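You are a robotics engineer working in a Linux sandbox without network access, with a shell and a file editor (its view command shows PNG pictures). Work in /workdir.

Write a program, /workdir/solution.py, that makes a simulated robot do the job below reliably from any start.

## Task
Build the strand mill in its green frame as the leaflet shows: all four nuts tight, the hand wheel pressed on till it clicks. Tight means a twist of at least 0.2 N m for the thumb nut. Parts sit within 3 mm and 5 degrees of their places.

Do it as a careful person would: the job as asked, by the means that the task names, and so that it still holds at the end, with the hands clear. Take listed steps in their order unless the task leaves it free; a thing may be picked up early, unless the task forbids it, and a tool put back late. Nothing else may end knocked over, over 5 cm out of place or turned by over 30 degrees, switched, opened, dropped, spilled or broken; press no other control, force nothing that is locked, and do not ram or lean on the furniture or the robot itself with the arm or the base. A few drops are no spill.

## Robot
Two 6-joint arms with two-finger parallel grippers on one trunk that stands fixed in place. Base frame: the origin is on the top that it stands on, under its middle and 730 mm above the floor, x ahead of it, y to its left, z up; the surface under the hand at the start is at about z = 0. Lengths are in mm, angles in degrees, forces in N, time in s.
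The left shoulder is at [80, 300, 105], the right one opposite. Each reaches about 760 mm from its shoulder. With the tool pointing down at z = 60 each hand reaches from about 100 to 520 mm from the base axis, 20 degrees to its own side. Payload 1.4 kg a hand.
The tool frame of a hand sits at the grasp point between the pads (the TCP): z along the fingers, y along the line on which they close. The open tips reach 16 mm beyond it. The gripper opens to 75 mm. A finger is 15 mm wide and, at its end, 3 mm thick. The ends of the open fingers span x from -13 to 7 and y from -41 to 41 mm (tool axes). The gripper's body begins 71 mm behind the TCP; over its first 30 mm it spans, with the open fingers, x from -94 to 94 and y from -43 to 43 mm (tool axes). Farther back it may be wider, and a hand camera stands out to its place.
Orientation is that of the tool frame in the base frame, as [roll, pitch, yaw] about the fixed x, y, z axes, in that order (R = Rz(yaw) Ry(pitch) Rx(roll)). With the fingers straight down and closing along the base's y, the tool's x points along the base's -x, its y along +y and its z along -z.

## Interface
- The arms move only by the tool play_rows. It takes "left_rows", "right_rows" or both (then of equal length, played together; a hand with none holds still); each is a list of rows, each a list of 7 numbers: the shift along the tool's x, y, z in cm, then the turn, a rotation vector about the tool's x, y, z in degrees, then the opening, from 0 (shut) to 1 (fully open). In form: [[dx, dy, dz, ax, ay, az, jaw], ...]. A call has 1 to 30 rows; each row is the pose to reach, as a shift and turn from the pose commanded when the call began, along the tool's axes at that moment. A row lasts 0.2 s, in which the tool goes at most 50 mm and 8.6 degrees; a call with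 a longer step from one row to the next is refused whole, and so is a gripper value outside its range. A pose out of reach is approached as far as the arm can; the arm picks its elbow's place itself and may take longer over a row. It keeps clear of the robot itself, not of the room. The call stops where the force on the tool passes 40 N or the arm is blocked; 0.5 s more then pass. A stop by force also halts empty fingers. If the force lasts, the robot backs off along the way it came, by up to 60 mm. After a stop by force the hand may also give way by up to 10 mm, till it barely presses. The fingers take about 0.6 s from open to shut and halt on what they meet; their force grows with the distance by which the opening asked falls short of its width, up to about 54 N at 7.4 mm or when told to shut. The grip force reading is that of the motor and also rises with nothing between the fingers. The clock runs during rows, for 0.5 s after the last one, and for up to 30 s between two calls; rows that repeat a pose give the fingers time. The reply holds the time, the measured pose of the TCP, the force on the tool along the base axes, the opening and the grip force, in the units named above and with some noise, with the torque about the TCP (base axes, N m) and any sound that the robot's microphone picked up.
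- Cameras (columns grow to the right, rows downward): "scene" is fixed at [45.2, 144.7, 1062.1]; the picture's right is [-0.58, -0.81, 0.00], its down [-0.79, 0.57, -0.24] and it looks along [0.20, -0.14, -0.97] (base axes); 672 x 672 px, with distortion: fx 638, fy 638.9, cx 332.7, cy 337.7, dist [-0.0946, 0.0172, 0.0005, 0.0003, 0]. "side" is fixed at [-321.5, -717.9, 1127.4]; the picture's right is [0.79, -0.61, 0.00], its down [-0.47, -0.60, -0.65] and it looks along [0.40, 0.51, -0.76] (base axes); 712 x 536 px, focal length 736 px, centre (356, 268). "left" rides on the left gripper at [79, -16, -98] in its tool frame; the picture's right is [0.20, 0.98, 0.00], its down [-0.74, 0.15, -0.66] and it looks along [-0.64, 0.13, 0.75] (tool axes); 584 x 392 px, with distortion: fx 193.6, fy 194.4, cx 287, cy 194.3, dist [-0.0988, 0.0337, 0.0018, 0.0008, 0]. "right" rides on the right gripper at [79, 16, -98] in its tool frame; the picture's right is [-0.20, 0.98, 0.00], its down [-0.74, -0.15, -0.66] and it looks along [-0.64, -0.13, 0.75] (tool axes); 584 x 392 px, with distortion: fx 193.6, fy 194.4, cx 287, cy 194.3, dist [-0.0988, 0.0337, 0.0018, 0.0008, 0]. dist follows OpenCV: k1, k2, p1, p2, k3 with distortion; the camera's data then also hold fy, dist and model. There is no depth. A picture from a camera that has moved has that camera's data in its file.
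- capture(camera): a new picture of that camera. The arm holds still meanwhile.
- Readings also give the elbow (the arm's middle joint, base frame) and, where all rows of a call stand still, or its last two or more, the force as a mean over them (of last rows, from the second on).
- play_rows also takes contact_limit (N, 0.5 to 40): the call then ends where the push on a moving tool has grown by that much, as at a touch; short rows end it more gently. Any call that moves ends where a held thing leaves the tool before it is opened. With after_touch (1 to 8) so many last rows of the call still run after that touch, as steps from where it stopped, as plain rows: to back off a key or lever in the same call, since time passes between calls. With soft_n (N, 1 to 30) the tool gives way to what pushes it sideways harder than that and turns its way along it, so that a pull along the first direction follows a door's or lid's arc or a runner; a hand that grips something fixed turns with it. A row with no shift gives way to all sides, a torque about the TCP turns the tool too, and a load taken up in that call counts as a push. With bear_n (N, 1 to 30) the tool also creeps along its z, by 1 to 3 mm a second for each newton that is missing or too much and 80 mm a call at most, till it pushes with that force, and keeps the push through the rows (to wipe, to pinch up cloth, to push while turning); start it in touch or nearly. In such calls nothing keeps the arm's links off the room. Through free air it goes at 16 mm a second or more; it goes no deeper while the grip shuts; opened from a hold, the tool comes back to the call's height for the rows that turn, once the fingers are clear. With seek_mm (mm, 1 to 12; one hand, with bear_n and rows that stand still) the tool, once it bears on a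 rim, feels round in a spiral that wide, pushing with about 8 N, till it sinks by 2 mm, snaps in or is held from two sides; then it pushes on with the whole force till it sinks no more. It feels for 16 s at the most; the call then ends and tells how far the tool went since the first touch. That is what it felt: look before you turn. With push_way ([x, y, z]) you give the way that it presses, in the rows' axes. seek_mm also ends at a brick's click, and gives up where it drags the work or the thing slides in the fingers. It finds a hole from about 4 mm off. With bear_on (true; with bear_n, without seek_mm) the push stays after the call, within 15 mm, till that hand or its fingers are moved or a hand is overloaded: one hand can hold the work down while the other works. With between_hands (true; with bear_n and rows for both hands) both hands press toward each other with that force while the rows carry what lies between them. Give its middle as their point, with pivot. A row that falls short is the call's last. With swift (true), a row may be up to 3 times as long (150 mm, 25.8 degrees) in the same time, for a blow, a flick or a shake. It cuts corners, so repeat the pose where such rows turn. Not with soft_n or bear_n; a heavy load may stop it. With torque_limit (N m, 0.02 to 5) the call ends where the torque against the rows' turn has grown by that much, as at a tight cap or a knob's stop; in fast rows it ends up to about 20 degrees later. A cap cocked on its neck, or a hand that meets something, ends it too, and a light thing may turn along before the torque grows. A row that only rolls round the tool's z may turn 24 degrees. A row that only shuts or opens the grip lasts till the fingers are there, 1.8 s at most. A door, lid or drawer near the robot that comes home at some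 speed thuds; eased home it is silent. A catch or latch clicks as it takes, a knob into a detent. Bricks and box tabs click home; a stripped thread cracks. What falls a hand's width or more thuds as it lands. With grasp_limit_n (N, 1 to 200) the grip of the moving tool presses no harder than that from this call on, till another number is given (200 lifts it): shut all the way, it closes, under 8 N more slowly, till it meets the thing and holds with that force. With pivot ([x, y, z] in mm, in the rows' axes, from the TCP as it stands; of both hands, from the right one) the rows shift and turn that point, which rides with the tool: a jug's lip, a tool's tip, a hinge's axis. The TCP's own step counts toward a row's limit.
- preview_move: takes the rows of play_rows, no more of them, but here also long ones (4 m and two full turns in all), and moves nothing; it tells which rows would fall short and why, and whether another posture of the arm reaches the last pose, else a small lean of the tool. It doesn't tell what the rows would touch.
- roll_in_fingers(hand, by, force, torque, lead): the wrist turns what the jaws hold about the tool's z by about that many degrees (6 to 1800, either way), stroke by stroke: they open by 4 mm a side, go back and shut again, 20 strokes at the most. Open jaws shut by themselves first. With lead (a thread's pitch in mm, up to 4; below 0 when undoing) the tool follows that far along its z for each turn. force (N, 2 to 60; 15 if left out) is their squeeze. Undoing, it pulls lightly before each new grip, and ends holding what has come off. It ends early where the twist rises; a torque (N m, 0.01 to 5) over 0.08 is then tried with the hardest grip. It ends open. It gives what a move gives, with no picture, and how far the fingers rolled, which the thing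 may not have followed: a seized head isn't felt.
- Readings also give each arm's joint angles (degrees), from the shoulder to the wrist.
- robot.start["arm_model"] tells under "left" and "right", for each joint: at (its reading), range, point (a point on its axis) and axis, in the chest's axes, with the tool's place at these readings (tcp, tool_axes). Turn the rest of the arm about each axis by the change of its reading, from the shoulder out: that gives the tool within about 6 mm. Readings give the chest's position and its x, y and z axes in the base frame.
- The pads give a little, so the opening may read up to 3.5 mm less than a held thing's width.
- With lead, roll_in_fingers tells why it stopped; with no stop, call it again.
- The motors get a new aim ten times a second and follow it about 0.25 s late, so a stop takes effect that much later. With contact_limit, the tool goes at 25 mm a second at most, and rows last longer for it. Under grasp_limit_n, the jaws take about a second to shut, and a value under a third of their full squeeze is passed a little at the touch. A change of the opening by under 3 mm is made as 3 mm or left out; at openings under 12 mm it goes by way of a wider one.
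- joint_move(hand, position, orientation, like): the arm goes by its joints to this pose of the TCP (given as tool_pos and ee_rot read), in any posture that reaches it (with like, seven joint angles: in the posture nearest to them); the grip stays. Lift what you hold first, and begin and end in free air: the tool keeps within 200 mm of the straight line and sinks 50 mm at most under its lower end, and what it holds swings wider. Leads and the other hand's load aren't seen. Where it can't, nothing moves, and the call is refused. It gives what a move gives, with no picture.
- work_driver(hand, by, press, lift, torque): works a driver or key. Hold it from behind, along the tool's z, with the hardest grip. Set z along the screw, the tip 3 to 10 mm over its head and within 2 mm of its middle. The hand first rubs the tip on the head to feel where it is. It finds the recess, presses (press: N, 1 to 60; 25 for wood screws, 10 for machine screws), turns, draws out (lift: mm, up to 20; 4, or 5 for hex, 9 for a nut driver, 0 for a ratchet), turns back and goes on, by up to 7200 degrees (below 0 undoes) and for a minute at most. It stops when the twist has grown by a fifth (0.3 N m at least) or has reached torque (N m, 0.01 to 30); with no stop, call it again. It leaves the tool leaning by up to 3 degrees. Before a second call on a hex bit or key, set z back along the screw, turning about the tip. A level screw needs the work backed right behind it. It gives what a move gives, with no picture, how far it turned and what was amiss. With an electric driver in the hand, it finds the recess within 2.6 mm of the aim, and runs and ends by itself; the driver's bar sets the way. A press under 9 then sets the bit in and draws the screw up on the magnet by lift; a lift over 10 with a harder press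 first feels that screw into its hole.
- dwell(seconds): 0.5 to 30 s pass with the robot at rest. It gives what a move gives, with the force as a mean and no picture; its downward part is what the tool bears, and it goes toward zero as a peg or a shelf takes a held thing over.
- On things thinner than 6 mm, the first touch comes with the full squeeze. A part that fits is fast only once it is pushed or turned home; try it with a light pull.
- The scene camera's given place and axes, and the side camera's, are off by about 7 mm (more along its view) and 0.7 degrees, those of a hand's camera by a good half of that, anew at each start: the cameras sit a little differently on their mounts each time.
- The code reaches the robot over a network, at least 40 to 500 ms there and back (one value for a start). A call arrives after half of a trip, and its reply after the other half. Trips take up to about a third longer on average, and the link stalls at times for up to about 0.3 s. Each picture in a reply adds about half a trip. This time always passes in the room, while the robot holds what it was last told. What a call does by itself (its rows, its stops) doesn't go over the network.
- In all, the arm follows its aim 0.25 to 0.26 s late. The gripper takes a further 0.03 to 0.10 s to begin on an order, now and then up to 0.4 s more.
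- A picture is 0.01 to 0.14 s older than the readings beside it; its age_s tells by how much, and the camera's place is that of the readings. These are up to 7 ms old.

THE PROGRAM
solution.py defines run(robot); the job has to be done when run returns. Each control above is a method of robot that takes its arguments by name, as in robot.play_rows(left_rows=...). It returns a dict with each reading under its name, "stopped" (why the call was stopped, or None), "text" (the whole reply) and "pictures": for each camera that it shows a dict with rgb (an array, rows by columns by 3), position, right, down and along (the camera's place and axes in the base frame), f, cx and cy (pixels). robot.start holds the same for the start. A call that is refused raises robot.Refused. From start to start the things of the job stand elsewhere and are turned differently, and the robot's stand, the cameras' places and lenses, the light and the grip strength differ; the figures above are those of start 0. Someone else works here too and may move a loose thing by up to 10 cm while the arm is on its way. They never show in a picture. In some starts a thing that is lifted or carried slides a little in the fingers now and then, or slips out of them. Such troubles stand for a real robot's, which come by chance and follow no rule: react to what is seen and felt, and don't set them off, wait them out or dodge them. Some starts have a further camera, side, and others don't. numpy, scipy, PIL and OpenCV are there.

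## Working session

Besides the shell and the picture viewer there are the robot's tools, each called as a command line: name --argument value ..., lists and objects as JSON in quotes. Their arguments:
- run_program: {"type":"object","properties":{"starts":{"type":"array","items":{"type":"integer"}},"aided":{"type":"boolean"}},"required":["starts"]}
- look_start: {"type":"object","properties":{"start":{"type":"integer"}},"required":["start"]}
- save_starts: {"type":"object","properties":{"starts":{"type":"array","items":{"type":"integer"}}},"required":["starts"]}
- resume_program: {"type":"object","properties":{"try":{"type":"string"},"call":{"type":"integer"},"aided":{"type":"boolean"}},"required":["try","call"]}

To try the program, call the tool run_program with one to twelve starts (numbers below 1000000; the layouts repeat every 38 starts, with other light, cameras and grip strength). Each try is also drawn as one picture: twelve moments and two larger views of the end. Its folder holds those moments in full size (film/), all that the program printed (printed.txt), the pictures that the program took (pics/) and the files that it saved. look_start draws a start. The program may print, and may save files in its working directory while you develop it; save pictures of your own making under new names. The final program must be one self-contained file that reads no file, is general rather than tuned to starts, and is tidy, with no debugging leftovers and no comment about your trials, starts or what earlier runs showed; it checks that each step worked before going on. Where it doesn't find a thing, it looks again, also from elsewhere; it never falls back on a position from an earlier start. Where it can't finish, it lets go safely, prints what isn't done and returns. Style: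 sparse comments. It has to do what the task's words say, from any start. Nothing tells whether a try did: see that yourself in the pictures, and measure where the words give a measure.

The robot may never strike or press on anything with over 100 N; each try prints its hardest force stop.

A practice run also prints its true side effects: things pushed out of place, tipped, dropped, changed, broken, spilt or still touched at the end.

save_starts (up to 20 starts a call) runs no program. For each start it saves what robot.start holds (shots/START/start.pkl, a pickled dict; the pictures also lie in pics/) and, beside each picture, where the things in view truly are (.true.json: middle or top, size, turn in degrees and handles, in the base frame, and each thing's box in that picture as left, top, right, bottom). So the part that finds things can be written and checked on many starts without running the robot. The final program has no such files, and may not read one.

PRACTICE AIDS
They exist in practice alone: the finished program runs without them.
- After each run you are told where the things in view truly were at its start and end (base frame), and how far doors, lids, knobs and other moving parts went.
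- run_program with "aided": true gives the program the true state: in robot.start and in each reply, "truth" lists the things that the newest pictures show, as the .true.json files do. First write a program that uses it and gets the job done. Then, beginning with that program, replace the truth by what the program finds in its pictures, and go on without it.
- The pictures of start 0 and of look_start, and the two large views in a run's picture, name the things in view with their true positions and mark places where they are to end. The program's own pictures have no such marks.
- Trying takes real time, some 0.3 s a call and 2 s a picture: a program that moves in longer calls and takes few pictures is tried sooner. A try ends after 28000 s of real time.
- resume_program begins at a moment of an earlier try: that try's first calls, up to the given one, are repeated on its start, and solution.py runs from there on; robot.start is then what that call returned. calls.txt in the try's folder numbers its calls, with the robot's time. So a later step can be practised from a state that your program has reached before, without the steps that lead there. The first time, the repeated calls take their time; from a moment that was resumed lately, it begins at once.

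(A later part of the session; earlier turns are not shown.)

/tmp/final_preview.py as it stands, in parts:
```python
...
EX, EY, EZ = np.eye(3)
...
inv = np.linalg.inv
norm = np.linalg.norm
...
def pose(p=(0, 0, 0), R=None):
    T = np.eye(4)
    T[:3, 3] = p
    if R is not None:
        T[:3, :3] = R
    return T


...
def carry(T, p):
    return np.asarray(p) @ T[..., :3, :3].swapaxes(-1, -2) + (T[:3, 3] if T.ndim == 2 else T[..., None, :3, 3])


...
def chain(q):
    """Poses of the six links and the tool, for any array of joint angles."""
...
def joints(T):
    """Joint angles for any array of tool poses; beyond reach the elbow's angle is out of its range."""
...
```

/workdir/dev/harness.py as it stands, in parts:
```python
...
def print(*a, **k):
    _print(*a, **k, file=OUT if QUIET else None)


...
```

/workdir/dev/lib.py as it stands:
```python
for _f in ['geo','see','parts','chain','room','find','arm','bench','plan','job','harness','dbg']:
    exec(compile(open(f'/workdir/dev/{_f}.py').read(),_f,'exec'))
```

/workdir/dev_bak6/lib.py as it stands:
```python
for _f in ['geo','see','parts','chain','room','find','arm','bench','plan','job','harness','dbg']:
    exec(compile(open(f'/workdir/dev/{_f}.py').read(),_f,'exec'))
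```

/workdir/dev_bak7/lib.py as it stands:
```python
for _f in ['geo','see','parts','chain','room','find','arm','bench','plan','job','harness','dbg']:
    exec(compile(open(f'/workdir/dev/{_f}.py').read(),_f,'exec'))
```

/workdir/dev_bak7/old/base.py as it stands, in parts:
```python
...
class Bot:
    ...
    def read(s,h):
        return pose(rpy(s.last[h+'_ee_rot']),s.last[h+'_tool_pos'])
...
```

run_program --starts '[1003,1007,93,139,70,95,80,98]' --aided true

```text
start 1003: the program ran to its end; ended at 2135 s after 1062 calls; force stops 0; side effects: none; picture: runs/041_start1003/film.png
truly, at the start (base frame, mm): brass bearing block middle [213.0, 319.0, 13.0], turned -75.0 degrees; black spacer block middle [165.0, 196.0, 16.0], turned -173.0 degrees; brass bearing block middle [304.0, 315.0, 13.0], turned -91.0 degrees; brass bearing block middle [106.0, 563.0, 13.0], turned 44.0 degrees; black spacer block middle [372.0, 114.0, 16.0], turned -91.0 degrees; brass bearing block middle [227.0, 372.0, 13.0], turned -68.0 degrees; steel roller middle [203.0, 484.0, 25.0], turned 0.0 degrees; red rubber roller middle [267.0, 495.0, 25.0], turned 0.0 degrees; clamp bar middle [315.0, 4.0, 18.0], turned -90.0 degrees; clamp bar middle [315.0, -54.0, 18.0], turned -90.0 degrees; blue strand guide middle [285.0, -160.0, 46.0], turned -90.0 degrees; thumb nut middle [339.0, -110.0, 8.0], turned -60.0 degrees; thumb nut middle [18.0, -170.0, 8.0], turned -52.0 degrees; thumb nut middle [390.0, -41.0, 8.0], turned -113.0 degrees; thumb nut middle [380.0, 209.0, 8.0], turned -92.0 degrees; wooden hand wheel middle [187.0, -6.0, 16.0], turned -169.0 degrees
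truly, at the end (base frame, mm): brass bearing block middle [285.0, 115.0, 58.0], turned -90.0 degrees; black spacer block middle [285.0, 205.0, 87.0], turned -90.0 degrees; brass bearing block middle [285.0, 205.0, 115.0], turned -90.0 degrees; brass bearing block middle [285.0, 205.0, 58.0], turned -90.0 degrees; black spacer block middle [285.0, 115.0, 87.0], turned -90.0 degrees; brass bearing block middle [285.0, 115.0, 115.0], turned 91.0 degrees; steel roller middle [285.0, 151.0, 71.0], turned 0.0 degrees; red rubber roller middle [285.0, 159.0, 102.0], turned 180.0 degrees; clamp bar middle [284.0, 115.0, 132.0], turned -89.0 degrees; clamp bar middle [285.0, 204.0, 132.0], turned -90.0 degrees; blue strand guide middle [227.0, 160.0, 57.0], turned -90.0 degrees; thumb nut middle [311.0, 115.0, 144.0], turned -12.0 degrees; thumb nut middle [259.0, 115.0, 144.0], turned -125.0 degrees; thumb nut middle [311.0, 205.0, 144.0], turned -64.0 degrees; thumb nut middle [259.0, 205.0, 144.0], turned -45.0 degrees; wooden hand wheel middle [284.0, 81.0, 71.0], turned 0.0 degrees
doubt lower left brass block 0.24 n8 [-0.04  0.6  -0.07] 96
set down brass block [ 47.25 218.12] -3 121
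set down steel roller [-154.55 -256.12] -5 182
TROUBLE 260 the spacer block does not lie as it did
forget spacer block [ 85.97 -44.9   15.5 ] 266
part spacer block [  98.41 -122.41   15.5 ] 172 1.0 0.85 0.53 266
set down brass block [ 47.15 193.12] -5 381
TROUBLE 802 there is no way to take a thumb nut
TROUBLE 808 the right arm fell short
TROUBLE 814 the right arm fell short
TROUBLE 818 no free way for the right arm
TROUBLE 824 the right arm fell short
TROUBLE 828 no free way for the right arm
TROUBLE 834 the right arm fell short
TROUBLE 838 no free way for the right arm
set down thumb nut [-154.45 -231.12] -7 867
!sound 1021 snap
done 16 of 16
calls 1062 cpu 238

start 1007: the program ran to its end; ended at 1850 s after 931 calls; force stops 0; side effects: none; picture: runs/041_start1007/film.png
truly, at the start (base frame, mm): brass bearing block middle [67.0, 449.0, 13.0], turned -76.0 degrees; black spacer block middle [145.0, 193.0, 16.0], turned 82.0 degrees; brass bearing block middle [378.0, 240.0, 13.0], turned -74.0 degrees; brass bearing block middle [216.0, 306.0, 13.0], turned 129.0 degrees; black spacer block middle [373.0, -4.0, 16.0], turned -6.0 degrees; brass bearing block middle [277.0, 333.0, 13.0], turned -129.0 degrees; steel roller middle [203.0, 434.0, 25.0], turned 0.0 degrees; red rubber roller middle [267.0, 445.0, 25.0], turned 0.0 degrees; clamp bar middle [315.0, -46.0, 18.0], turned -90.0 degrees; clamp bar middle [315.0, -104.0, 18.0], turned -90.0 degrees; blue strand guide middle [285.0, -210.0, 46.0], turned -90.0 degrees; thumb nut middle [271.0, 233.0, 8.0], turned -27.0 degrees; thumb nut middle [229.0, -1.0, 8.0], turned -86.0 degrees; thumb nut middle [403.0, -161.0, 8.0], turned 175.0 degrees; thumb nut middle [175.0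, 35.0, 8.0], turned 82.0 degrees; wooden hand wheel middle [34.0, -140.0, 16.0], turned 35.0 degrees
truly, at the end (base frame, mm): brass bearing block middle [285.0, 65.0, 58.0], turned -90.0 degrees; black spacer block middle [285.0, 65.0, 87.0], turned 90.0 degrees; brass bearing block middle [285.0, 65.0, 115.0], turned -90.0 degrees; brass bearing block middle [285.0, 155.0, 58.0], turned 90.0 degrees; black spacer block middle [285.0, 155.0, 87.0], turned 90.0 degrees; brass bearing block middle [285.0, 155.0, 115.0], turned -90.0 degrees; steel roller middle [285.0, 101.0, 71.0], turned 0.0 degrees; red rubber roller middle [285.0, 111.0, 102.0], turned 180.0 degrees; clamp bar middle [285.0, 65.0, 132.0], turned -90.0 degrees; clamp bar middle [284.0, 155.0, 132.0], turned -90.0 degrees; blue strand guide middle [227.0, 110.0, 57.0], turned -90.0 degrees; thumb nut middle [259.0, 155.0, 144.0], turned -61.0 degrees; thumb nut middle [259.0, 65.0, 144.0], turned -112.0 degrees; thumb nut middle [311.0, 65.0, 144.0], turned 171.0 degrees; thumb nut middle [311.0, 155.0, 144.0], turned 164.0 degrees; wooden hand wheel middle [284.0, 31.0, 71.0], turned 0.0 degrees
set down steel roller [ 88.27 280.86] -5 118
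peck back right thumb nut [0. 0.] [ 0.44 -0.29] 0.5 731
peck back right thumb nut [-1.   0.5] [-0.5   0.77] 1.1 734
TROUBLE 827 no free way for the right arm
set down hand wheel [-110.05 -169.88] -5 850
!sound 891 snap
done 16 of 16
calls 931 cpu 74

start 93: the program ran to its end; ended at 1758 s after 896 calls; force stops 0; side effects: none; picture: runs/041_start93/film.png
truly, at the start (base frame, mm): brass bearing block middle [458.0, 30.0, 13.0], turned 165.0 degrees; black spacer block middle [269.0, 127.0, 16.0], turned -66.0 degrees; brass bearing block middle [350.0, 119.0, 13.0], turned -94.0 degrees; brass bearing block middle [292.0, 177.0, 13.0], turned -142.0 degrees; black spacer block middle [192.0, -103.0, 16.0], turned -64.0 degrees; brass bearing block middle [423.0, 172.0, 13.0], turned -87.0 degrees; steel roller middle [253.0, 334.0, 25.0], turned 0.0 degrees; red rubber roller middle [317.0, 345.0, 25.0], turned 0.0 degrees; clamp bar middle [365.0, -146.0, 18.0], turned -90.0 degrees; clamp bar middle [365.0, -204.0, 18.0], turned -90.0 degrees; blue strand guide middle [335.0, -310.0, 46.0], turned -90.0 degrees; thumb nut middle [76.0, -163.0, 8.0], turned 110.0 degrees; thumb nut middle [181.0, -18.0, 8.0], turned -10.0 degrees; thumb nut middle [483.0, -296.0, 8.0], turned 11.0 degrees; thumb nut middle [384.0, -354.0, 8.0], turned 10.0 degrees; wooden hand wheel middle [418.0, -79.0, 16.0], turned 32.0 degrees
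truly, at the end (base frame, mm): brass bearing block middle [335.0, -35.0, 58.0], turned 90.0 degrees; black spacer block middle [335.0, 55.0, 87.0], turned -90.0 degrees; brass bearing block middle [335.0, -35.0, 115.0], turned -90.0 degrees; brass bearing block middle [335.0, 55.0, 58.0], turned -90.0 degrees; black spacer block middle [335.0, -35.0, 87.0], turned -90.0 degrees; brass bearing block middle [335.0, 55.0, 115.0], turned -90.0 degrees; steel roller middle [335.0, 1.0, 71.0], turned 0.0 degrees; red rubber roller middle [335.0, 11.0, 102.0], turned -180.0 degrees; clamp bar middle [335.0, 55.0, 132.0], turned -90.0 degrees; clamp bar middle [335.0, -35.0, 132.0], turned -90.0 degrees; blue strand guide middle [276.0, 10.0, 57.0], turned 90.0 degrees; thumb nut middle [361.0, 55.0, 144.0], turned -56.0 degrees; thumb nut middle [309.0, -35.0, 144.0], turned -102.0 degrees; thumb nut middle [361.0, -35.0, 144.0], turned -70.0 degrees; thumb nut middle [309.0, 55.0, 144.0], turned -12.0 degrees; wooden hand wheel middle [335.0, -69.0, 71.0], turned -180.0 degrees
TROUBLE 689 the thumb nut does not lie as it did
forget thumb nut [-258.85 -173.48    8.  ] 697
part thumb nut [-348.38 -165.92    8.  ] -8 1.0 0.84 0.75 697
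TROUBLE 736 the fingers do not get round the back left thumb nut
unsure grip hand wheel 837
slid hand wheel 842 [ 0.01  0.15  0.54  0.73 -2.23 -0.57]
!sound 861 snap
done 16 of 16
calls 896 cpu 69

start 139: the program ran to its end; ended at 1885 s after 827 calls; force stops 0; side effects: none; picture: runs/041_start139/film.png
truly, at the start (base frame, mm): brass bearing block middle [218.0, 230.0, 13.0], turned 91.0 degrees; black spacer block middle [392.0, 310.0, 16.0], turned 59.0 degrees; brass bearing block middle [382.0, 243.0, 13.0], turned -111.0 degrees; brass bearing block middle [494.0, 355.0, 13.0], turned 31.0 degrees; black spacer block middle [197.0, 174.0, 16.0], turned -4.0 degrees; brass bearing block middle [269.0, 298.0, 13.0], turned -73.0 degrees; steel roller middle [253.0, 434.0, 25.0], turned 0.0 degrees; red rubber roller middle [317.0, 445.0, 25.0], turned 0.0 degrees; clamp bar middle [365.0, -46.0, 18.0], turned -90.0 degrees; clamp bar middle [365.0, -104.0, 18.0], turned -90.0 degrees; blue strand guide middle [335.0, -210.0, 46.0], turned -90.0 degrees; thumb nut middle [409.0, 143.0, 8.0], turned 43.0 degrees; thumb nut middle [458.0, -182.0, 8.0], turned -117.0 degrees; thumb nut middle [121.0, 126.0, 8.0], turned -97.0 degrees; thumb nut middle [119.0, -216.0, 8.0], turned 158.0 degrees; wooden hand wheel middle [423.0, -305.0, 16.0], turned 149.0 degrees
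truly, at the end (base frame, mm): brass bearing block middle [335.0, 65.0, 58.0], turned -90.0 degrees; black spacer block middle [335.0, 65.0, 87.0], turned 90.0 degrees; brass bearing block middle [335.0, 65.0, 115.0], turned -90.0 degrees; brass bearing block middle [335.0, 155.0, 58.0], turned 90.0 degrees; black spacer block middle [335.0, 155.0, 87.0], turned 90.0 degrees; brass bearing block middle [335.0, 155.0, 115.0], turned -90.0 degrees; steel roller middle [335.0, 98.0, 71.0], turned 0.0 degrees; red rubber roller middle [335.0, 110.0, 102.0], turned 180.0 degrees; clamp bar middle [335.0, 155.0, 132.0], turned -90.0 degrees; clamp bar middle [335.0, 65.0, 132.0], turned -90.0 degrees; blue strand guide middle [332.0, -210.0, 46.0], turned -90.0 degrees; thumb nut middle [361.0, 155.0, 144.0], turned 66.0 degrees; thumb nut middle [361.0, 65.0, 144.0], turned 178.0 degrees; thumb nut middle [309.0, 155.0, 144.0], turned -138.0 degrees; thumb nut middle [119.0, -216.0, 8.0], turned 158.0 degrees; wooden hand wheel middle [423.0, -305.0, 16.0], turned 149.0 degrees
TROUBLE 29 the brass block does not lie as it did
forget brass block [-119.66  121.39   13.  ] 72
part brass block [-118.92  182.15   13.  ] 175 1.0 0.63 0.52 72
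set down brass block [-164.76  -95.84] -3 98
doubt left spacer block 0.29 n8 [-0.01 -0.1  -0.47] 203
TROUBLE 620 there is no way to take a thumb nut
set down thumb nut [-189.76  -95.73] -3 652
peck back left thumb nut [0. 0.] [0.3  0.63] 0.4 682
TROUBLE 771 there is no way to take a thumb nut
TROUBLE 777 there is no way to take a thumb nut
TROUBLE 784 the right arm fell short
TROUBLE 790 the right arm fell short
TROUBLE 796 the right arm fell short
TROUBLE 802 the right arm fell short
TROUBLE 808 the right arm fell short
TROUBLE 814 the right arm fell short
TROUBLE 820 the right arm fell short
TROUBLE 826 the right arm fell short
GAVE UP the right arm fell short
done 13 of 16
calls 827 cpu 383

start 70: the program ran to its end; ended at 1663 s after 935 calls; force stops 0; side effects: none; picture: runs/041_start70/film.png
truly, at the start (base frame, mm): brass bearing block middle [233.0, 22.0, 13.0], turned -67.0 degrees; black spacer block middle [196.0, -35.0, 16.0], turned 93.0 degrees; brass bearing block middle [347.0, 74.0, 13.0], turned -84.0 degrees; brass bearing block middle [100.0, 171.0, 13.0], turned -55.0 degrees; black spacer block middle [454.0, -199.0, 16.0], turned -155.0 degrees; brass bearing block middle [335.0, 115.0, 13.0], turned -71.0 degrees; steel roller middle [253.0, 234.0, 25.0], turned 0.0 degrees; red rubber roller middle [317.0, 245.0, 25.0], turned 0.0 degrees; clamp bar middle [365.0, -246.0, 18.0], turned -90.0 degrees; clamp bar middle [365.0, -304.0, 18.0], turned -90.0 degrees; blue strand guide middle [335.0, -410.0, 46.0], turned -90.0 degrees; thumb nut middle [205.0, 106.0, 8.0], turned 123.0 degrees; thumb nut middle [111.0, -110.0, 8.0], turned -97.0 degrees; thumb nut middle [397.0, -477.0, 8.0], turned -137.0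 degrees; thumb nut middle [441.0, -43.0, 8.0], turned 53.0 degrees; wooden hand wheel middle [167.0, -237.0, 16.0], turned 149.0 degrees
truly, at the end (base frame, mm): brass bearing block middle [335.0, -135.0, 58.0], turned -90.0 degrees; black spacer block middle [335.0, -45.0, 87.0], turned 90.0 degrees; brass bearing block middle [335.0, -135.0, 115.0], turned -90.0 degrees; brass bearing block middle [335.0, -45.0, 58.0], turned 90.0 degrees; black spacer block middle [335.0, -135.0, 87.0], turned -90.0 degrees; brass bearing block middle [335.0, -45.0, 115.0], turned -90.0 degrees; steel roller middle [335.0, -99.0, 71.0], turned 180.0 degrees; red rubber roller middle [335.0, -90.0, 102.0], turned -180.0 degrees; clamp bar middle [334.0, -45.0, 132.0], turned -90.0 degrees; clamp bar middle [334.0, -135.0, 132.0], turned -90.0 degrees; blue strand guide middle [276.0, -90.0, 57.0], turned 90.0 degrees; thumb nut middle [361.0, -135.0, 144.0], turned 101.0 degrees; thumb nut middle [361.0, -45.0, 144.0], turned -155.0 degrees; thumb nut middle [309.0, -45.0, 144.0], turned 167.0 degrees; thumb nut middle [309.0, -135.0, 144.0], turned -70.0 degrees; wooden hand wheel middle [335.0, -169.0, 71.0], turned 180.0 degrees
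set down brass block [-133.69  126.26] -5 83
peck front right thumb nut [0. 0.] [0.12 0.71] 0.4 413
peck back left thumb nut [0. 0.] [-0.44 -0.33] -1.3 631
peck back left thumb nut [1. 0.] [1.63 0.11] 0.2 635
peck back left thumb nut [ 0.5 -1.5] [ 0.52 -0.9 ] 0.1 639
peck back left thumb nut [-1.5 -1. ] [-1.16 -1.66] 0.2 643
peck back left thumb nut [1.  1.5] [0.95 1.2 ] -0.1 647
peck back left thumb nut [-1.  2.] [-1.38  2.07] -0.1 651
peck back left thumb nut [-2.5 -0.5] [-2.68  0.1 ] -0.2 655
peck back left thumb nut [0.  2.5] [0.09 2.31] -0.1 659
peck back left thumb nut [ 0.5 -2.5] [ 0.42 -2.02] 0.1 663
peck back left thumb nut [ 2.5 -1. ] [ 2.4  -1.09] 0.0 667
!sound 901 snap
done 16 of 16
calls 935 cpu 56

start 95: the program ran to its end; ended at 1658 s after 929 calls; force stops 0; side effects: none; picture: runs/041_start95/film.png
truly, at the start (base frame, mm): brass bearing block middle [67.0, 449.0, 13.0], turned -76.0 degrees; black spacer block middle [145.0, 193.0, 16.0], turned 82.0 degrees; brass bearing block middle [378.0, 240.0, 13.0], turned -74.0 degrees; brass bearing block middle [216.0, 306.0, 13.0], turned 129.0 degrees; black spacer block middle [373.0, -4.0, 16.0], turned -6.0 degrees; brass bearing block middle [277.0, 333.0, 13.0], turned -129.0 degrees; steel roller middle [203.0, 434.0, 25.0], turned 0.0 degrees; red rubber roller middle [267.0, 445.0, 25.0], turned 0.0 degrees; clamp bar middle [315.0, -46.0, 18.0], turned -90.0 degrees; clamp bar middle [315.0, -104.0, 18.0], turned -90.0 degrees; blue strand guide middle [285.0, -210.0, 46.0], turned -90.0 degrees; thumb nut middle [271.0, 233.0, 8.0], turned -27.0 degrees; thumb nut middle [229.0, -1.0, 8.0], turned -86.0 degrees; thumb nut middle [403.0, -161.0, 8.0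], turned 175.0 degrees; thumb nut middle [175.0, 35.0, 8.0], turned 82.0 degrees; wooden hand wheel middle [34.0, -140.0, 16.0], turned 35.0 degrees
truly, at the end (base frame, mm): brass bearing block middle [285.0, 65.0, 58.0], turned -90.0 degrees; black spacer block middle [285.0, 65.0, 87.0], turned 90.0 degrees; brass bearing block middle [285.0, 155.0, 115.0], turned -89.0 degrees; brass bearing block middle [285.0, 155.0, 58.0], turned 90.0 degrees; black spacer block middle [285.0, 155.0, 87.0], turned 90.0 degrees; brass bearing block middle [285.0, 65.0, 115.0], turned 90.0 degrees; steel roller middle [285.0, 101.0, 71.0], turned 0.0 degrees; red rubber roller middle [285.0, 110.0, 102.0], turned 180.0 degrees; clamp bar middle [284.0, 65.0, 132.0], turned -90.0 degrees; clamp bar middle [284.0, 155.0, 132.0], turned -90.0 degrees; blue strand guide middle [226.0, 110.0, 57.0], turned -90.0 degrees; thumb nut middle [259.0, 155.0, 144.0], turned -53.0 degrees; thumb nut middle [259.0, 65.0, 144.0], turned -112.0 degrees; thumb nut middle [311.0, 65.0, 144.0], turned -157.0 degrees; thumb nut middle [311.0, 155.0, 144.0], turned 103.0 degrees; wooden hand wheel middle [285.0, 31.0, 71.0], turned 0.0 degrees
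doubt lower left brass block 0.17 n10 [-0.05  0.32 -0.9 ] 57
set down steel roller [123.9  297.24] -5 125
peck right spacer block [0. 0.] [-0.26 -0.58] -3.7 223
TROUBLE 276 the brass block does not lie as it did
forget brass block [ -6.6  223.02  13.  ] 316
part brass block [-60.39 193.47  13.  ] 158 -1.0 0.37 0.50 316
slid brass block 339 [-1.02 -0.05  1.32 -0.1   0.79  0.32]
!sound 889 snap
done 16 of 16
calls 929 cpu 74

start 80: the program ran to its end; ended at 2132 s after 1039 calls; force stops 0; side effects: none; picture: runs/041_start80/film.png
truly, at the start (base frame, mm): brass bearing block middle [283.0, -14.0, 13.0], turned 134.0 degrees; black spacer block middle [443.0, 13.0, 16.0], turned -7.0 degrees; brass bearing block middle [341.0, 252.0, 13.0], turned -84.0 degrees; brass bearing block middle [433.0, 88.0, 13.0], turned -9.0 degrees; black spacer block middle [502.0, 403.0, 16.0], turned -126.0 degrees; brass bearing block middle [432.0, 296.0, 13.0], turned -72.0 degrees; steel roller middle [253.0, 434.0, 25.0], turned 0.0 degrees; red rubber roller middle [317.0, 445.0, 25.0], turned 0.0 degrees; clamp bar middle [365.0, -46.0, 18.0], turned -90.0 degrees; clamp bar middle [365.0, -104.0, 18.0], turned -90.0 degrees; blue strand guide middle [335.0, -210.0, 46.0], turned -90.0 degrees; thumb nut middle [224.0, 245.0, 8.0], turned -168.0 degrees; thumb nut middle [207.0, -237.0, 8.0], turned 31.0 degrees; thumb nut middle [47.0, -150.0, 8.0], turned 86.0 degrees; thumb nut middle [462.0, -172.0, 8.0], turned -126.0 degrees; wooden hand wheel middle [477.0, -243.0, 16.0], turned 168.0 degrees
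truly, at the end (base frame, mm): brass bearing block middle [335.0, 65.0, 58.0], turned 90.0 degrees; black spacer block middle [335.0, 65.0, 87.0], turned 90.0 degrees; brass bearing block middle [335.0, 65.0, 115.0], turned -90.0 degrees; brass bearing block middle [335.0, 155.0, 58.0], turned 90.0 degrees; black spacer block middle [335.0, 155.0, 87.0], turned -90.0 degrees; brass bearing block middle [335.0, 155.0, 115.0], turned -90.0 degrees; steel roller middle [335.0, 101.0, 71.0], turned 0.0 degrees; red rubber roller middle [335.0, 111.0, 102.0], turned -180.0 degrees; clamp bar middle [334.0, 154.0, 132.0], turned -90.0 degrees; clamp bar middle [335.0, 65.0, 132.0], turned -90.0 degrees; blue strand guide middle [277.0, 110.0, 57.0], turned -90.0 degrees; thumb nut middle [309.0, 155.0, 144.0], turned 127.0 degrees; thumb nut middle [361.0, 155.0, 144.0], turned 86.0 degrees; thumb nut middle [361.0, 65.0, 144.0], turned 170.0 degrees; thumb nut middle [309.0, 65.0, 144.0], turned 157.0 degrees; wooden hand wheel middle [336.0, 31.0, 71.0], turned -180.0 degrees
set down steel roller [-181.63    0.4 ] -5 124
peck left spacer block [0. 0.] [0.6  0.45] -3.1 192
rocked right spacer block 3 33 2.2 239
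!stopped 375 stopped in row 5 (left hand): the held thing left the tool; the commanded pose is now the measured o
TROUBLE 375 the left arm stopped in row 5 (left hand): the held thing left the tool; the commanded pos
forget clamp bar [  28.61 -155.51  167.14] 375
part clamp bar [  94.02 -114.5     4.  ] 88 1.0 0.38 0.60 378
peck left clamp bar [0. 0.] [0.66 1.96] -0.6 404
peck back left thumb nut [0. 0.] [ 0.75 -0.19] 1.4 583
peck front right thumb nut [0. 0.] [-0.68 -1.92] 1.2 701
peck front right thumb nut [0.5 0.5] [0.38 0.67] 1.2 704
peck front right thumb nut [-1.5  0. ] [-1.32  0.12] 1.3 707
peck front right thumb nut [ 0.5 -1. ] [ 0.46 -0.38] 1.0 710
peck front right thumb nut [-0.5  2. ] [-0.71  1.19] 1.0 713
peck front right thumb nut [1.5 1.5] [2.12 2.19] 1.2 716
peck front right thumb nut [ 1.5 -1.5] [ 2.25 -0.66] 0.6 720
peck front right thumb nut [-2. -1.] [-2.04 -0.79] 0.5 724
peck front right thumb nut [0.  2.5] [0.14 2.69] 1.1 727
peck front right thumb nut [ 1. -2.] [ 0.78 -1.77] 0.6 731
peck front right thumb nut [-2.   1.5] [-0.71  1.6 ] 0.5 735
TROUBLE 840 there is no way to take a thumb nut
!sound 998 snap
done 16 of 16
calls 1039 cpu 94

start 98: the program ran to its end; ended at 1769 s after 985 calls; force stops 0; side effects: none; picture: runs/041_start98/film.png
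truly, at the start (base frame, mm): brass bearing block middle [275.0, 326.0, 13.0], turned -94.0 degrees; black spacer block middle [454.0, 386.0, 16.0], turned 20.0 degrees; brass bearing block middle [330.0, 241.0, 13.0], turned -104.0 degrees; brass bearing block middle [186.0, 238.0, 13.0], turned -20.0 degrees; black spacer block middle [480.0, 459.0, 16.0], turned -87.0 degrees; brass bearing block middle [360.0, 299.0, 13.0], turned -112.0 degrees; steel roller middle [253.0, 434.0, 25.0], turned 0.0 degrees; red rubber roller middle [317.0, 445.0, 25.0], turned 0.0 degrees; clamp bar middle [365.0, -46.0, 18.0], turned -90.0 degrees; clamp bar middle [365.0, -104.0, 18.0], turned -90.0 degrees; blue strand guide middle [335.0, -210.0, 46.0], turned -90.0 degrees; thumb nut middle [425.0, 16.0, 8.0], turned 72.0 degrees; thumb nut middle [23.0, -158.0, 8.0], turned 167.0 degrees; thumb nut middle [155.0, -21.0, 8.0], turned 38.0 degrees; thumb nut middle [205.0, 79.0, 8.0], turned 53.0 degrees; wooden hand wheel middle [492.0, -209.0, 16.0], turned -15.0 degrees
truly, at the end (base frame, mm): brass bearing block middle [335.0, 155.0, 58.0], turned -90.0 degrees; black spacer block middle [335.0, 155.0, 87.0], turned 90.0 degrees; brass bearing block middle [335.0, 65.0, 115.0], turned -90.0 degrees; brass bearing block middle [335.0, 65.0, 58.0], turned 90.0 degrees; black spacer block middle [335.0, 65.0, 87.0], turned -90.0 degrees; brass bearing block middle [335.0, 155.0, 115.0], turned -90.0 degrees; steel roller middle [335.0, 101.0, 71.0], turned -180.0 degrees; red rubber roller middle [335.0, 110.0, 102.0], turned -180.0 degrees; clamp bar middle [334.0, 156.0, 132.0], turned -90.0 degrees; clamp bar middle [336.0, 65.0, 132.0], turned -90.0 degrees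; blue strand guide middle [277.0, 110.0, 57.0], turned 90.0 degrees; thumb nut middle [309.0, 65.0, 144.0], turned 8.0 degrees; thumb nut middle [361.0, 65.0, 144.0], turned 103.0 degrees; thumb nut middle [361.0, 155.0, 144.0], turned 125.0 degrees; thumb nut middle [309.0, 155.0, 144.0], turned 128.0 degrees; wooden hand wheel middle [336.0, 31.0, 71.0], turned 0.0 degrees
set down steel roller [-105.88  171.56] -5 122
TROUBLE 263 the brass block does not lie as it did
forget brass block [ -4.52 131.85  13.  ] 269
part brass block [-89.19 164.75  13.  ] -6 -1.0 0.45 0.47 269
set down brass block [ 19.18 196.23] -5 322
peck back right thumb nut [0. 0.] [ 0.63 -0.64] -0.7 763
TROUBLE 783 the fingers do not get round the back right thumb nut
TROUBLE 795 the fingers do not get round the back right thumb nut
TROUBLE 807 the fingers do not get round the back right thumb nut
!sound 950 snap
done 16 of 16
calls 985 cpu 69
```

```bash
cd /workdir/runs/041_start139 && grep -n "TROUBLE 771" out.txt | head -1; awk '/TROUBLE 771/{f=1} f' out.txt | cut -c1-170 | head -70; cat /workdir/dev/tr.py; python3 /workdir/dev/tr.py 41 139 778 797 | cut -c1-260
```

```text
633:>> TROUBLE 771 there is no way to take a thumb nut
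>> TROUBLE 771 there is no way to take a thumb nut
  recognise 775 [('thumb', '0.90/75', '1.0'), ('thumb', '0.87/56', '1.0'), ('thumb', '0.75/46', '-1.0')]
  recognise 777 [('thumb', '0.91/77 0.90/75', '1.0'), ('thumb', '0.90/75 0.91/77', '1.0'), ('thumb', '0.91/83 0.90/68', '1.0')]
  locate thumb nut 0.91 a0.95 n81 s0.1 True 777 [-0.    0.05  0.07] [ 0.02  0.03 -0.05 -0.03 -0.02 -0.  ]
  review thumb nut [-215.75 -329.09    8.  ] 0.42
# 777 done t=1575
>> TROUBLE 777 there is no way to take a thumb nut
  recognise 780 [('thumb', '0.90/76', '1.0'), ('thumb', '0.87/56', '1.0'), ('thumb', '0.77/52', '-1.0')]
  recognise 782 [('thumb', '0.91/78 0.90/76', '1.0'), ('thumb', '0.90/76 0.91/78', '1.0'), ('thumb', '0.92/83 0.90/69', '1.0')]
  locate thumb nut 0.91 a0.94 n81 s0.2 True 782 [0.01 0.06 0.02] [ 0.03  0.02 -0.12 -0.03 -0.03 -0.  ]
  review thumb nut [-215.67 -329.27    8.  ] 0.42
# 782 done t=1594
nudge 48.25640071461845 inf
>> TROUBLE 784 the right arm fell short
  recognise 786 [('thumb', '0.91/76', '1.0'), ('thumb', '0.88/57', '1.0'), ('thumb', '0.79/53', '-1.0')]
  recognise 788 [('thumb', '0.89/79 0.91/76', '1.0'), ('thumb', '0.91/76 0.89/75', '1.0'), ('thumb', '0.89/81 0.91/69', '1.0')]
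  locate thumb nut 0.89 a0.93 n81 s0.2 True 788 [ 0.02  0.05 -0.02] [ 0.03  0.01 -0.06 -0.03 -0.05 -0.  ]
  review thumb nut [-215.58 -329.15    8.  ] 0.41
# 788 done t=1629
nudge 59.301065988140884 inf
>> TROUBLE 790 the right arm fell short
  recognise 792 [('thumb', '0.91/76', '1.0'), ('thumb', '0.89/58', '1.0'), ('thumb', '0.80/53', '-1.0')]
  recognise 794 [('thumb', '0.91/76 0.92/91', '1.0'), ('thumb', '0.92/91 0.91/76', '1.0'), ('thumb', '0.90/70 0.91/69', '1.0')]
  locate thumb nut 0.91 a0.95 n95 s0.3 True 794 [ 0.    0.07 -0.04] [ 0.01  0.01  0.04 -0.04 -0.07 -0.01]
  review thumb nut [-215.49 -328.87    8.  ] 0.41
# 794 done t=1665
nudge 69.86778662211083 inf
>> TROUBLE 796 the right arm fell short
  recognise 798 [('thumb', '0.91/76', '1.0'), ('thumb', '0.89/57', '1.0'), ('thumb', '0.77/45', '-1.0')]
  recognise 800 [('thumb', '0.91/76 0.92/91', '1.0'), ('thumb', '0.92/91 0.91/76', '1.0'), ('thumb', '0.89/57 0.92/83', '1.0')]
  locate thumb nut 0.92 a0.95 n95 s0.2 True 800 [-0.    0.04 -0.01] [ 0.01  0.    0.04 -0.03 -0.04 -0.  ]
  review thumb nut [-215.6  -329.15    8.  ] 0.41
# 800 done t=1702
nudge 82.08786507944927 inf
>> TROUBLE 802 the right arm fell short
  recognise 804 [('thumb', '0.91/76', '1.0'), ('thumb', '0.89/58', '1.0'), ('thumb', '0.80/53', '-1.0')]
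  recognise 806 [('thumb', '0.90/76 0.91/76', '1.0'), ('thumb', '0.91/76 0.90/76', '1.0'), ('thumb', '0.91/82 0.91/69', '1.0')]
  locate thumb nut 0.90 a0.94 n80 s0.1 True 806 [ 0.    0.03 -0.02] [ 0.01  0.   -0.01 -0.02 -0.03 -0.  ]
  review thumb nut [-215.66 -329.16    8.  ] 0.41
# 806 done t=1738
nudge 94.20936254120437 inf
>> TROUBLE 808 the right arm fell short
  recognise 810 [('thumb', '0.91/77', '1.0'), ('thumb', '0.89/58', '1.0'), ('thumb', '0.78/47', '-1.0')]
  recognise 812 [('thumb', '0.91/77 0.91/77', '1.0'), ('thumb', '0.91/77 0.91/76', '1.0'), ('thumb', '0.91/83 0.91/70', '1.0')]
  locate thumb nut 0.91 a0.94 n80 s0.1 True 812 [ 0.    0.03 -0.  ] [ 0.01  0.   -0.02 -0.02 -0.02 -0.  ]
  review thumb nut [-215.56 -329.08    8.  ] 0.42
# 812 done t=1775
nudge 105.6760558105228 inf
>> TROUBLE 814 the right arm fell short
  recognise 816 [('thumb', '0.91/76', '1.0'), ('thumb', '0.89/57', '1.0'), ('thumb', '0.80/53', '-1.0')]
  recognise 818 [('thumb', '0.91/76 0.91/91', '1.0'), ('thumb', '0.91/91 0.91/76', '1.0'), ('thumb', '0.91/82 0.91/69', '1.0')]
  locate thumb nut 0.91 a0.94 n95 s0.2 True 818 [ 0.    0.04 -0.03] [ 0.02 -0.   -0.   -0.03 -0.05 -0.  ]
  review thumb nut [-215.51 -329.09    8.  ] 0.41
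# 818 done t=1811
nudge 117.27497050083696 inf
>> TROUBLE 820 the right arm fell short
  recognise 822 [('thumb', '0.91/76', '1.0'), ('thumb', '0.91/69', '1.0'), ('thumb', '0.76/44', '-1.0')]
  recognise 824 [('thumb', '0.90/76 0.91/76', '1.0'), ('thumb', '0.91/76 0.90/76', '1.0'), ('thumb', '0.90/82 0.91/69', '1.0')]
  locate thumb nut 0.89 a0.93 n79 s0.1 True 824 [0.01 0.02 0.  ] [ 0.02 -0.   -0.03 -0.01 -0.03 -0.  ]
  review thumb nut [-215.74 -328.73    8.  ] 0.42
# 824 done t=1847
nudge 129.0902312055165 inf
>> TROUBLE 826 the right arm fell short
>> GAVE UP the right arm fell short
>> done 13 of 16
>> calls 827 cpu 383
"""tr.py run start a b : trace of calls"""
exec(open('/workdir/dev/lib.py').read())
run,st,a,b=map(int,sys.argv[1:5]);R=Run(run,st)
for m in range(a,b+1):
    nm,k,x=R.log[m];h=[q[:-5] for q in k if q.endswith('_rows')]
    if h and h[0]+'_tool_pos' in x:
        h=h[0];print(m,nm[:4],h[0],len(k[h+'_rows']),x[h+'_tool_pos'],x[h+'_ee_rot'],x[h+'_finger_gap'],x[h+'_ft_force'],np.round(x[h+'_joint angles']),(x['stopped'] or '')[:30],*[v for q,v in x.items() if 'out of reach' in q])
    else:print(m,nm,k if nm!='preview_move' else x['text'][:150].replace('\n',' '))
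778 play l 2 [225.4, 600.9, 369.4] [-175.6, 53.9, -113.8] 37.9 [-1.0, -1.1, -3.2] [-62.  -5.   0.  64.  67.  89.   2.] 
779 play r 4 [143.2, -197.9, 86.6] [179.2, -9.4, -163.4] 75.0 [1.0, -0.9, -1.3] [ 38. -14.   0. 128.  74.  86.  22.] 
780 capture {'camera': 'right'}
781 play r 4 [147.3, -198.5, 59.1] [179.1, -9.5, -163.7] 75.0 [-0.7, -0.1, 1.6] [ 37. -12.   0. 133.  68.  86.  21.] 
782 capture {'camera': 'right'}
783 play r 15 [125.6, -179.8, 63.7] [-178.5, -20.8, 166.3] 26.9 [0.8, 0.1, 1.0] [ 32.  -9.   0. 134.  71.  76.  43.]  row 5 (row 5: the arm would meet the robot's body; short by 4.0 mm and 4.0 degrees)
784 joint_move {'hand': 'right', 'position': [125.6, -179.8, 63.7], 'orientation': [-178.49999999999997, -20.800000000000004, 166.3], 'like': [31.6, -9.2, 0.0, 134.2, 71.1, 76.5, 43.2]}
785 play r 6 [141.0, -197.0, 86.5] [178.8, -9.7, -163.9] 75.0 [-0.8, -0.3, -1.3] [ 38. -14.   0. 128.  75.  85.  22.] 
786 capture {'camera': 'right'}
787 play r 4 [146.1, -198.3, 59.7] [178.8, -9.8, -163.9] 75.0 [-0.7, 0.2, 1.0] [ 37. -12.   0. 133.  68.  85.  21.] 
788 capture {'camera': 'right'}
789 play r 15 [124.2, -181.0, 63.0] [-178.8, -20.3, 168.5] 28.8 [-0.8, -0.3, 0.3] [ 32. -10.   0. 134.  71.  77.  42.]  row 5 (row 5: the arm would meet the robot's body; short by 6.0 mm and 7.0 degrees)
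790 joint_move {'hand': 'right', 'position': [124.2, -181.0, 63.0], 'orientation': [-178.8, -20.299999999999997, 168.5], 'like': [32.4, -9.5, 0.0, 134.4, 70.9, 77.0, 41.9]}
791 play r 6 [141.6, -196.9, 86.7] [178.8, -9.7, -163.8] 75.0 [-0.9, -1.7, -1.1] [ 38. -14.   0. 128.  75.  85.  22.] 
792 capture {'camera': 'right'}
793 play r 4 [145.9, -198.1, 58.9] [178.9, -10.0, -163.7] 75.0 [-0.7, 0.2, 0.7] [ 37. -12.   0. 133.  68.  85.  21.] 
794 capture {'camera': 'right'}
795 play r 15 [124.3, -180.5, 62.7] [-178.7, -20.8, 167.9] 21.0 [2.6, 1.5, -0.3] [ 32.  -9.   0. 134.  71.  77.  42.]  row 5 (row 5: the arm would meet the robot's body; short by 6.0 mm and 6.0 degrees)
796 joint_move {'hand': 'right', 'position': [124.3, -180.5, 62.7], 'orientation': [-178.70000000000002, -20.800000000000004, 167.9], 'like': [32.1, -9.1, 0.0, 134.3, 70.9, 76.6, 42.0]}
797 play r 6 [141.1, -196.7, 86.9] [178.9, -9.5, -163.8] 75.0 [1.6, 1.1, -0.5] [ 39. -14.   0. 128.  75.  85.  22.] 
```

```bash
cd /workdir/dev && cat > n10.py <<'EOF'
exec(open('/workdir/dev/lib.py').read())
def own4(self,q,gap):
    links, span = chain(q), 2 * abs(self.base[1, 3])
    points = np.array([(0, 1, 7), (0, -1, 7), (78, -20 * self.side, -136), (-29, 0, -67)])
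    points = carry(links[..., 6, :, :], points + np.multiply.outer(gap, np.outer((0.5, -0.5, 0, 0), EY)))
    upper = carry(inv(links[..., 1, :, :]), points)
    points[..., 1] = (points[..., 1] + span / 2) % span - span / 2
    rods = ((upper, EZ * 9, EZ * 264, 11), (points, EZ * 0, EZ * 116, 0), (points, (0, -85, 23), (0, 85, 23), 18))
    return np.array([norm(p - np.clip(p, lo, hi), axis=-1) + thin - (71, 71, 82, 129) for p, lo, hi, thin in rods])
for run,st,ck,ms in ((41,139,782,(783,789,795,801,807,813,819,825)),(41,1003,None,range(803,866))):
    R=Run(run,st)
    job=R.job(ck or 801) if ck else None
    arm=job.arms[1] if job else arm
    print(st,arm.base[:3,3])
    for m in ms:
        nm,k,x=R.log[m]
        b=[v for q,v in x.items() if 'out of reach' in q]
        if b:
            T=pose(x['right_tool_pos'],Rotation.from_euler('xyz',x['right_ee_rot'],degrees=True).as_matrix())
            q=joints(inv(arm.base)@T)
            print(m,x['right_tool_pos'],x['right_ee_rot'],x['right_finger_gap'],q.round(),b[0][-70:]);print('    ',own4(arm,q,x['right_finger_gap']).round().tolist(),own4(arm,q,75.).round().tolist())
EOF
python3 n10.py; python3 show.py 41 139 2 1.3 0 780 782 raw >/dev/null; cat show.py
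```

```text
139 [  60.2 -300.     0. ]
783 [125.6, -179.8, 63.7] [-178.5, -20.8, 166.3] 26.9 [ 32.  -9.  44. -19.  14. -43.]  the arm would meet the robot's body; short by 4.0 mm and 4.0 degrees)
     [[86.0, 60.0, 83.0, 23.0], [79.0, 51.0, 105.0, 30.0], [36.0, 19.0, 147.0, 39.0]] [[109.0, 40.0, 83.0, 23.0], [103.0, 28.0, 105.0, 30.0], [55.0, 12.0, 147.0, 39.0]]
789 [124.2, -181.0, 63.0] [-178.8, -20.3, 168.5] 28.8 [ 32. -10.  44. -19.  13. -42.]  the arm would meet the robot's body; short by 6.0 mm and 7.0 degrees)
     [[86.0, 58.0, 80.0, 22.0], [78.0, 49.0, 101.0, 29.0], [35.0, 17.0, 144.0, 38.0]] [[107.0, 39.0, 80.0, 22.0], [101.0, 27.0, 101.0, 29.0], [52.0, 11.0, 144.0, 38.0]]
795 [124.3, -180.5, 62.7] [-178.7, -20.8, 167.9] 21.0 [ 32.  -9.  44. -19.  13. -42.]  the arm would meet the robot's body; short by 6.0 mm and 6.0 degrees)
     [[83.0, 62.0, 80.0, 23.0], [75.0, 53.0, 102.0, 30.0], [32.0, 19.0, 145.0, 38.0]] [[108.0, 40.0, 80.0, 23.0], [101.0, 27.0, 102.0, 30.0], [52.0, 11.0, 145.0, 38.0]]
801 [123.7, -181.6, 63.3] [-178.8, -20.3, 168.7] 19.8 [ 32. -10.  44. -19.  13. -42.]  the arm would meet the robot's body; short by 6.0 mm and 7.0 degrees)
     [[81.0, 61.0, 79.0, 22.0], [73.0, 52.0, 101.0, 29.0], [31.0, 19.0, 144.0, 38.0]] [[106.0, 38.0, 79.0, 22.0], [100.0, 26.0, 101.0, 29.0], [51.0, 11.0, 144.0, 38.0]]
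807 [123.9, -181.2, 63.3] [-178.7, -20.6, 168.4] 20.8 [ 32.  -9.  44. -19.  13. -42.]  the arm would meet the robot's body; short by 6.0 mm and 7.0 degrees)
     [[82.0, 61.0, 80.0, 22.0], [74.0, 52.0, 102.0, 29.0], [32.0, 19.0, 145.0, 38.0]] [[107.0, 39.0, 80.0, 22.0], [100.0, 27.0, 102.0, 29.0], [52.0, 11.0, 145.0, 38.0]]
813 [124.4, -180.6, 62.5] [-178.6, -20.3, 168.7] 33.0 [ 33.  -9.  44. -19.  13. -42.]  the arm would meet the robot's body; short by 6.0 mm and 7.0 degrees)
     [[88.0, 57.0, 80.0, 23.0], [81.0, 47.0, 102.0, 30.0], [36.0, 17.0, 144.0, 38.0]] [[108.0, 40.0, 80.0, 23.0], [101.0, 27.0, 102.0, 30.0], [52.0, 11.0, 144.0, 38.0]]
819 [124.0, -181.9, 63.0] [-178.9, -20.3, 169.0] 15.0 [ 32. -10.  44. -19.  13. -41.]  the arm would meet the robot's body; short by 7.0 mm and 7.0 degrees)
     [[79.0, 64.0, 78.0, 22.0], [71.0, 54.0, 100.0, 29.0], [30.0, 20.0, 144.0, 38.0]] [[106.0, 39.0, 78.0, 22.0], [100.0, 26.0, 100.0, 29.0], [51.0, 11.0, 144.0, 38.0]]
825 [124.4, -180.2, 62.6] [-178.5, -20.7, 167.9] 26.7 [ 32.  -9.  44. -19.  13. -42.]  the arm would meet the robot's body; short by 6.0 mm and 6.0 degrees)
     [[86.0, 60.0, 81.0, 23.0], [78.0, 50.0, 103.0, 30.0], [35.0, 18.0, 145.0, 38.0]] [[108.0, 40.0, 81.0, 23.0], [101.0, 28.0, 103.0, 30.0], [53.0, 11.0, 145.0, 38.0]]
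1003 [  60.2 -300.     0. ]
807 [21.6, -169.8, 61.7] [-177.4, -34.8, -26.7] 36.9 [131.  10.  35. -13. -15.  19.]  the arm would meet the robot's body; short by 6.0 mm and 3.0 degrees)
     [[55.0, 83.0, 19.0, 43.0], [48.0, 78.0, 82.0, 53.0], [7.0, 22.0, 142.0, 30.0]] [[45.0, 98.0, 19.0, 43.0], [36.0, 94.0, 82.0, 53.0], [8.0, 35.0, 142.0, 30.0]]
813 [21.8, -169.5, 62.4] [-177.4, -34.8, -25.7] 36.9 [131.   9.  35. -13. -15.  19.]  the arm would meet the robot's body; short by 6.0 mm and 3.0 degrees)
     [[55.0, 83.0, 19.0, 43.0], [48.0, 78.0, 82.0, 53.0], [7.0, 23.0, 142.0, 31.0]] [[44.0, 98.0, 19.0, 43.0], [36.0, 94.0, 82.0, 53.0], [8.0, 36.0, 142.0, 31.0]]
823 [23.5, -171.2, 63.3] [-177.7, -27.8, -26.0] 36.9 [130.   2.  38. -15. -13.  22.]  the arm would meet the robot's body; short by 5.0 mm and 3.0 degrees)
     [[54.0, 82.0, 17.0, 38.0], [47.0, 76.0, 70.0, 47.0], [6.0, 21.0, 138.0, 29.0]] [[43.0, 97.0, 17.0, 38.0], [34.0, 92.0, 70.0, 47.0], [7.0, 34.0, 138.0, 29.0]]
833 [22.8, -171.8, 63.4] [-177.9, -27.8, -25.5] 36.9 [130.   2.  38. -15. -13.  22.]  the arm would meet the robot's body; short by 6.0 mm and 3.0 degrees)
     [[54.0, 81.0, 17.0, 37.0], [46.0, 76.0, 70.0, 46.0], [6.0, 21.0, 138.0, 30.0]] [[43.0, 97.0, 17.0, 37.0], [34.0, 92.0, 70.0, 46.0], [8.0, 34.0, 138.0, 30.0]]
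"""show.py run start cols scale crop(WxH|0) n1 n2 | a-b ... [raw]"""
exec(open('/workdir/dev/lib.py').read())
a=sys.argv[1:];raw='raw' in a
if raw:a.remove('raw')
R=Run(a[0],a[1]);ns=[]
for x in a[5:]:
    ns+=R.pics(*map(int,x.split('-'))) if '-' in x else [int(x)]
crop=None if a[4]=='0' else tuple(map(int,a[4].split('x'))) if 'x' in a[4] else int(a[4])
mont([R.draw(n,float(a[3]),crop,dots=not raw) for n in ns],int(a[2]));print(ns)
```

```bash
cd /workdir/dev && cat x7.py | head -60; python3 show.py 41 139 2 1.3 0 780 782 raw; grep -h "thumb nut" ../runs/*start25/out.txt ../runs/*start63/out.txt ../runs/*start101/out.txt 2>/dev/null | grep "^plan" | cut -c1-120 | tail -30
```

```text
import re
def experiment(job):
    job.clear_view()
    rng=np.random.default_rng(2)
    arm=job.arms[1]
    mid=np.array([0,-10,-10,-30,0,0.])
    arm.follow([mid])
    out=[]
    def ask(qs,gap):
        poses=arm.base@chain(qs)[:,6]
        rows=np.c_[untwist(inv(arm.aim)@poses)*(0.1,0.1,0.1,1,1,1),np.full(len(qs),gap/75)]
        try: return job.robot.r.preview_move(right_rows=rows.tolist())['text']
        except Exception as e: return 'EXC '+str(e)
    while len(out)<1400:
        if len(out)%350==0: arm.set_jaw((75,25,50,10)[len(out)//350],4)
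        gap=arm.jaw if rng.random()<.7 else rng.choice([10,25,50,75])
        y=rng.choice([-85,85,rng.uniform(-85,85)]);a=rng.uniform(-150,150) if abs(y)==85 else 0
        if a*y<0: a=-a
        u=rot(EZ*a)@EX;foot=np.array([60,-300+y,0.])
        z=rng.uniform(4,25) if rng.random()<.75 else rng.uniform(25,90)
        bearing=np.degrees(np.arctan2(y+60*u[1],60*u[0]))
        R=rot(EZ*bearing)@rot(EY*rng.uniform(-5,50))@rot(EX*rng.normal(0,12))@rot(EZ*(rng.normal(0,35) if rng.random()<.7 else rng.uniform(0,360)))@DOWN
        Ts=np.array([pose(foot+u*d+EZ*z,R)@pose(-EZ*7) for d in np.linspace(105,25,21)])
        q=joints(inv(arm.base)@Ts);up=joints(inv(arm.base)@shifted(Ts[0],EZ*100+u*50))
        if leeway(q).min()<1 or leeway(up)<1 or arm.own_room(q[0],75.)<5: continue
        qs=np.vstack([np.linspace(mid,up,7)[1:],np.linspace(up,q[0],5)[1:-1],q])
        out.append((qs,gap,arm.jaw,ask(qs,gap)))
    pickle.dump((arm.base,out),open('prev.pkl','wb'))
[780, 782]
plan thumb nut [-212.92   18.24    8.  ] left front left thumb nut 4 0.0
plan thumb nut [-213.73   16.79    8.  ] left front left thumb nut 4 0.0
plan thumb nut [ 122.24 -288.24    8.  ] right back right thumb nut 8 0.0
plan thumb nut [ 122.25 -292.72    8.  ] right back right thumb nut 8 0.0
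plan thumb nut [-214.59 -325.85    8.  ] right front right thumb nut 23 0.0
plan thumb nut [-213.92 -329.71    8.  ] right front right thumb nut 26 0.0
plan thumb nut [-192.68 -113.45    8.  ] left back left thumb nut 4 0.0
plan thumb nut [-194.33 -111.69    8.  ] left back left thumb nut 4 0.0
plan thumb nut [73.71 32.8   8.  ] left None 43 0.0
plan thumb nut [-167.49  -88.64    8.  ] left front right thumb nut 4 0.0
plan thumb nut [-165.8   -88.87    8.  ] left front right thumb nut 4 0.0
plan thumb nut [-214.26   18.28    8.  ] left front left thumb nut 4 0.0
plan thumb nut [-214.55   16.16    8.  ] left front left thumb nut 4 0.0
plan thumb nut [ 123.44 -289.33    8.  ] right back right thumb nut 8 0.0
plan thumb nut [ 122.16 -295.46    8.  ] right back right thumb nut 8 0.0
plan thumb nut [-214.57 -324.15    8.  ] right front right thumb nut 26 0.0
plan thumb nut [-218.88 -328.29    8.  ] right front right thumb nut 35 0.0
plan thumb nut [-213.62   17.04    8.  ] left front left thumb nut 4 0.0
plan thumb nut [-213.76   16.03    8.  ] left front left thumb nut 4 0.0
plan thumb nut [ 123.09 -290.88    8.  ] right back right thumb nut 8 0.0
plan thumb nut [ 123.33 -295.59    8.  ] right back right thumb nut 8 0.0
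plan thumb nut [-214.59 -325.31    8.  ] right front right thumb nut 27 0.0
plan thumb nut [-217.09 -328.53    8.  ] right front right thumb nut 31 0.0
plan thumb nut [73.46 33.79  8.  ] left None 22 0.0
plan thumb nut [-188.46  -86.31    8.  ] left back left thumb nut 4 0.0
plan thumb nut [-187.61  -87.53    8.  ] left back left thumb nut 4 0.0
```

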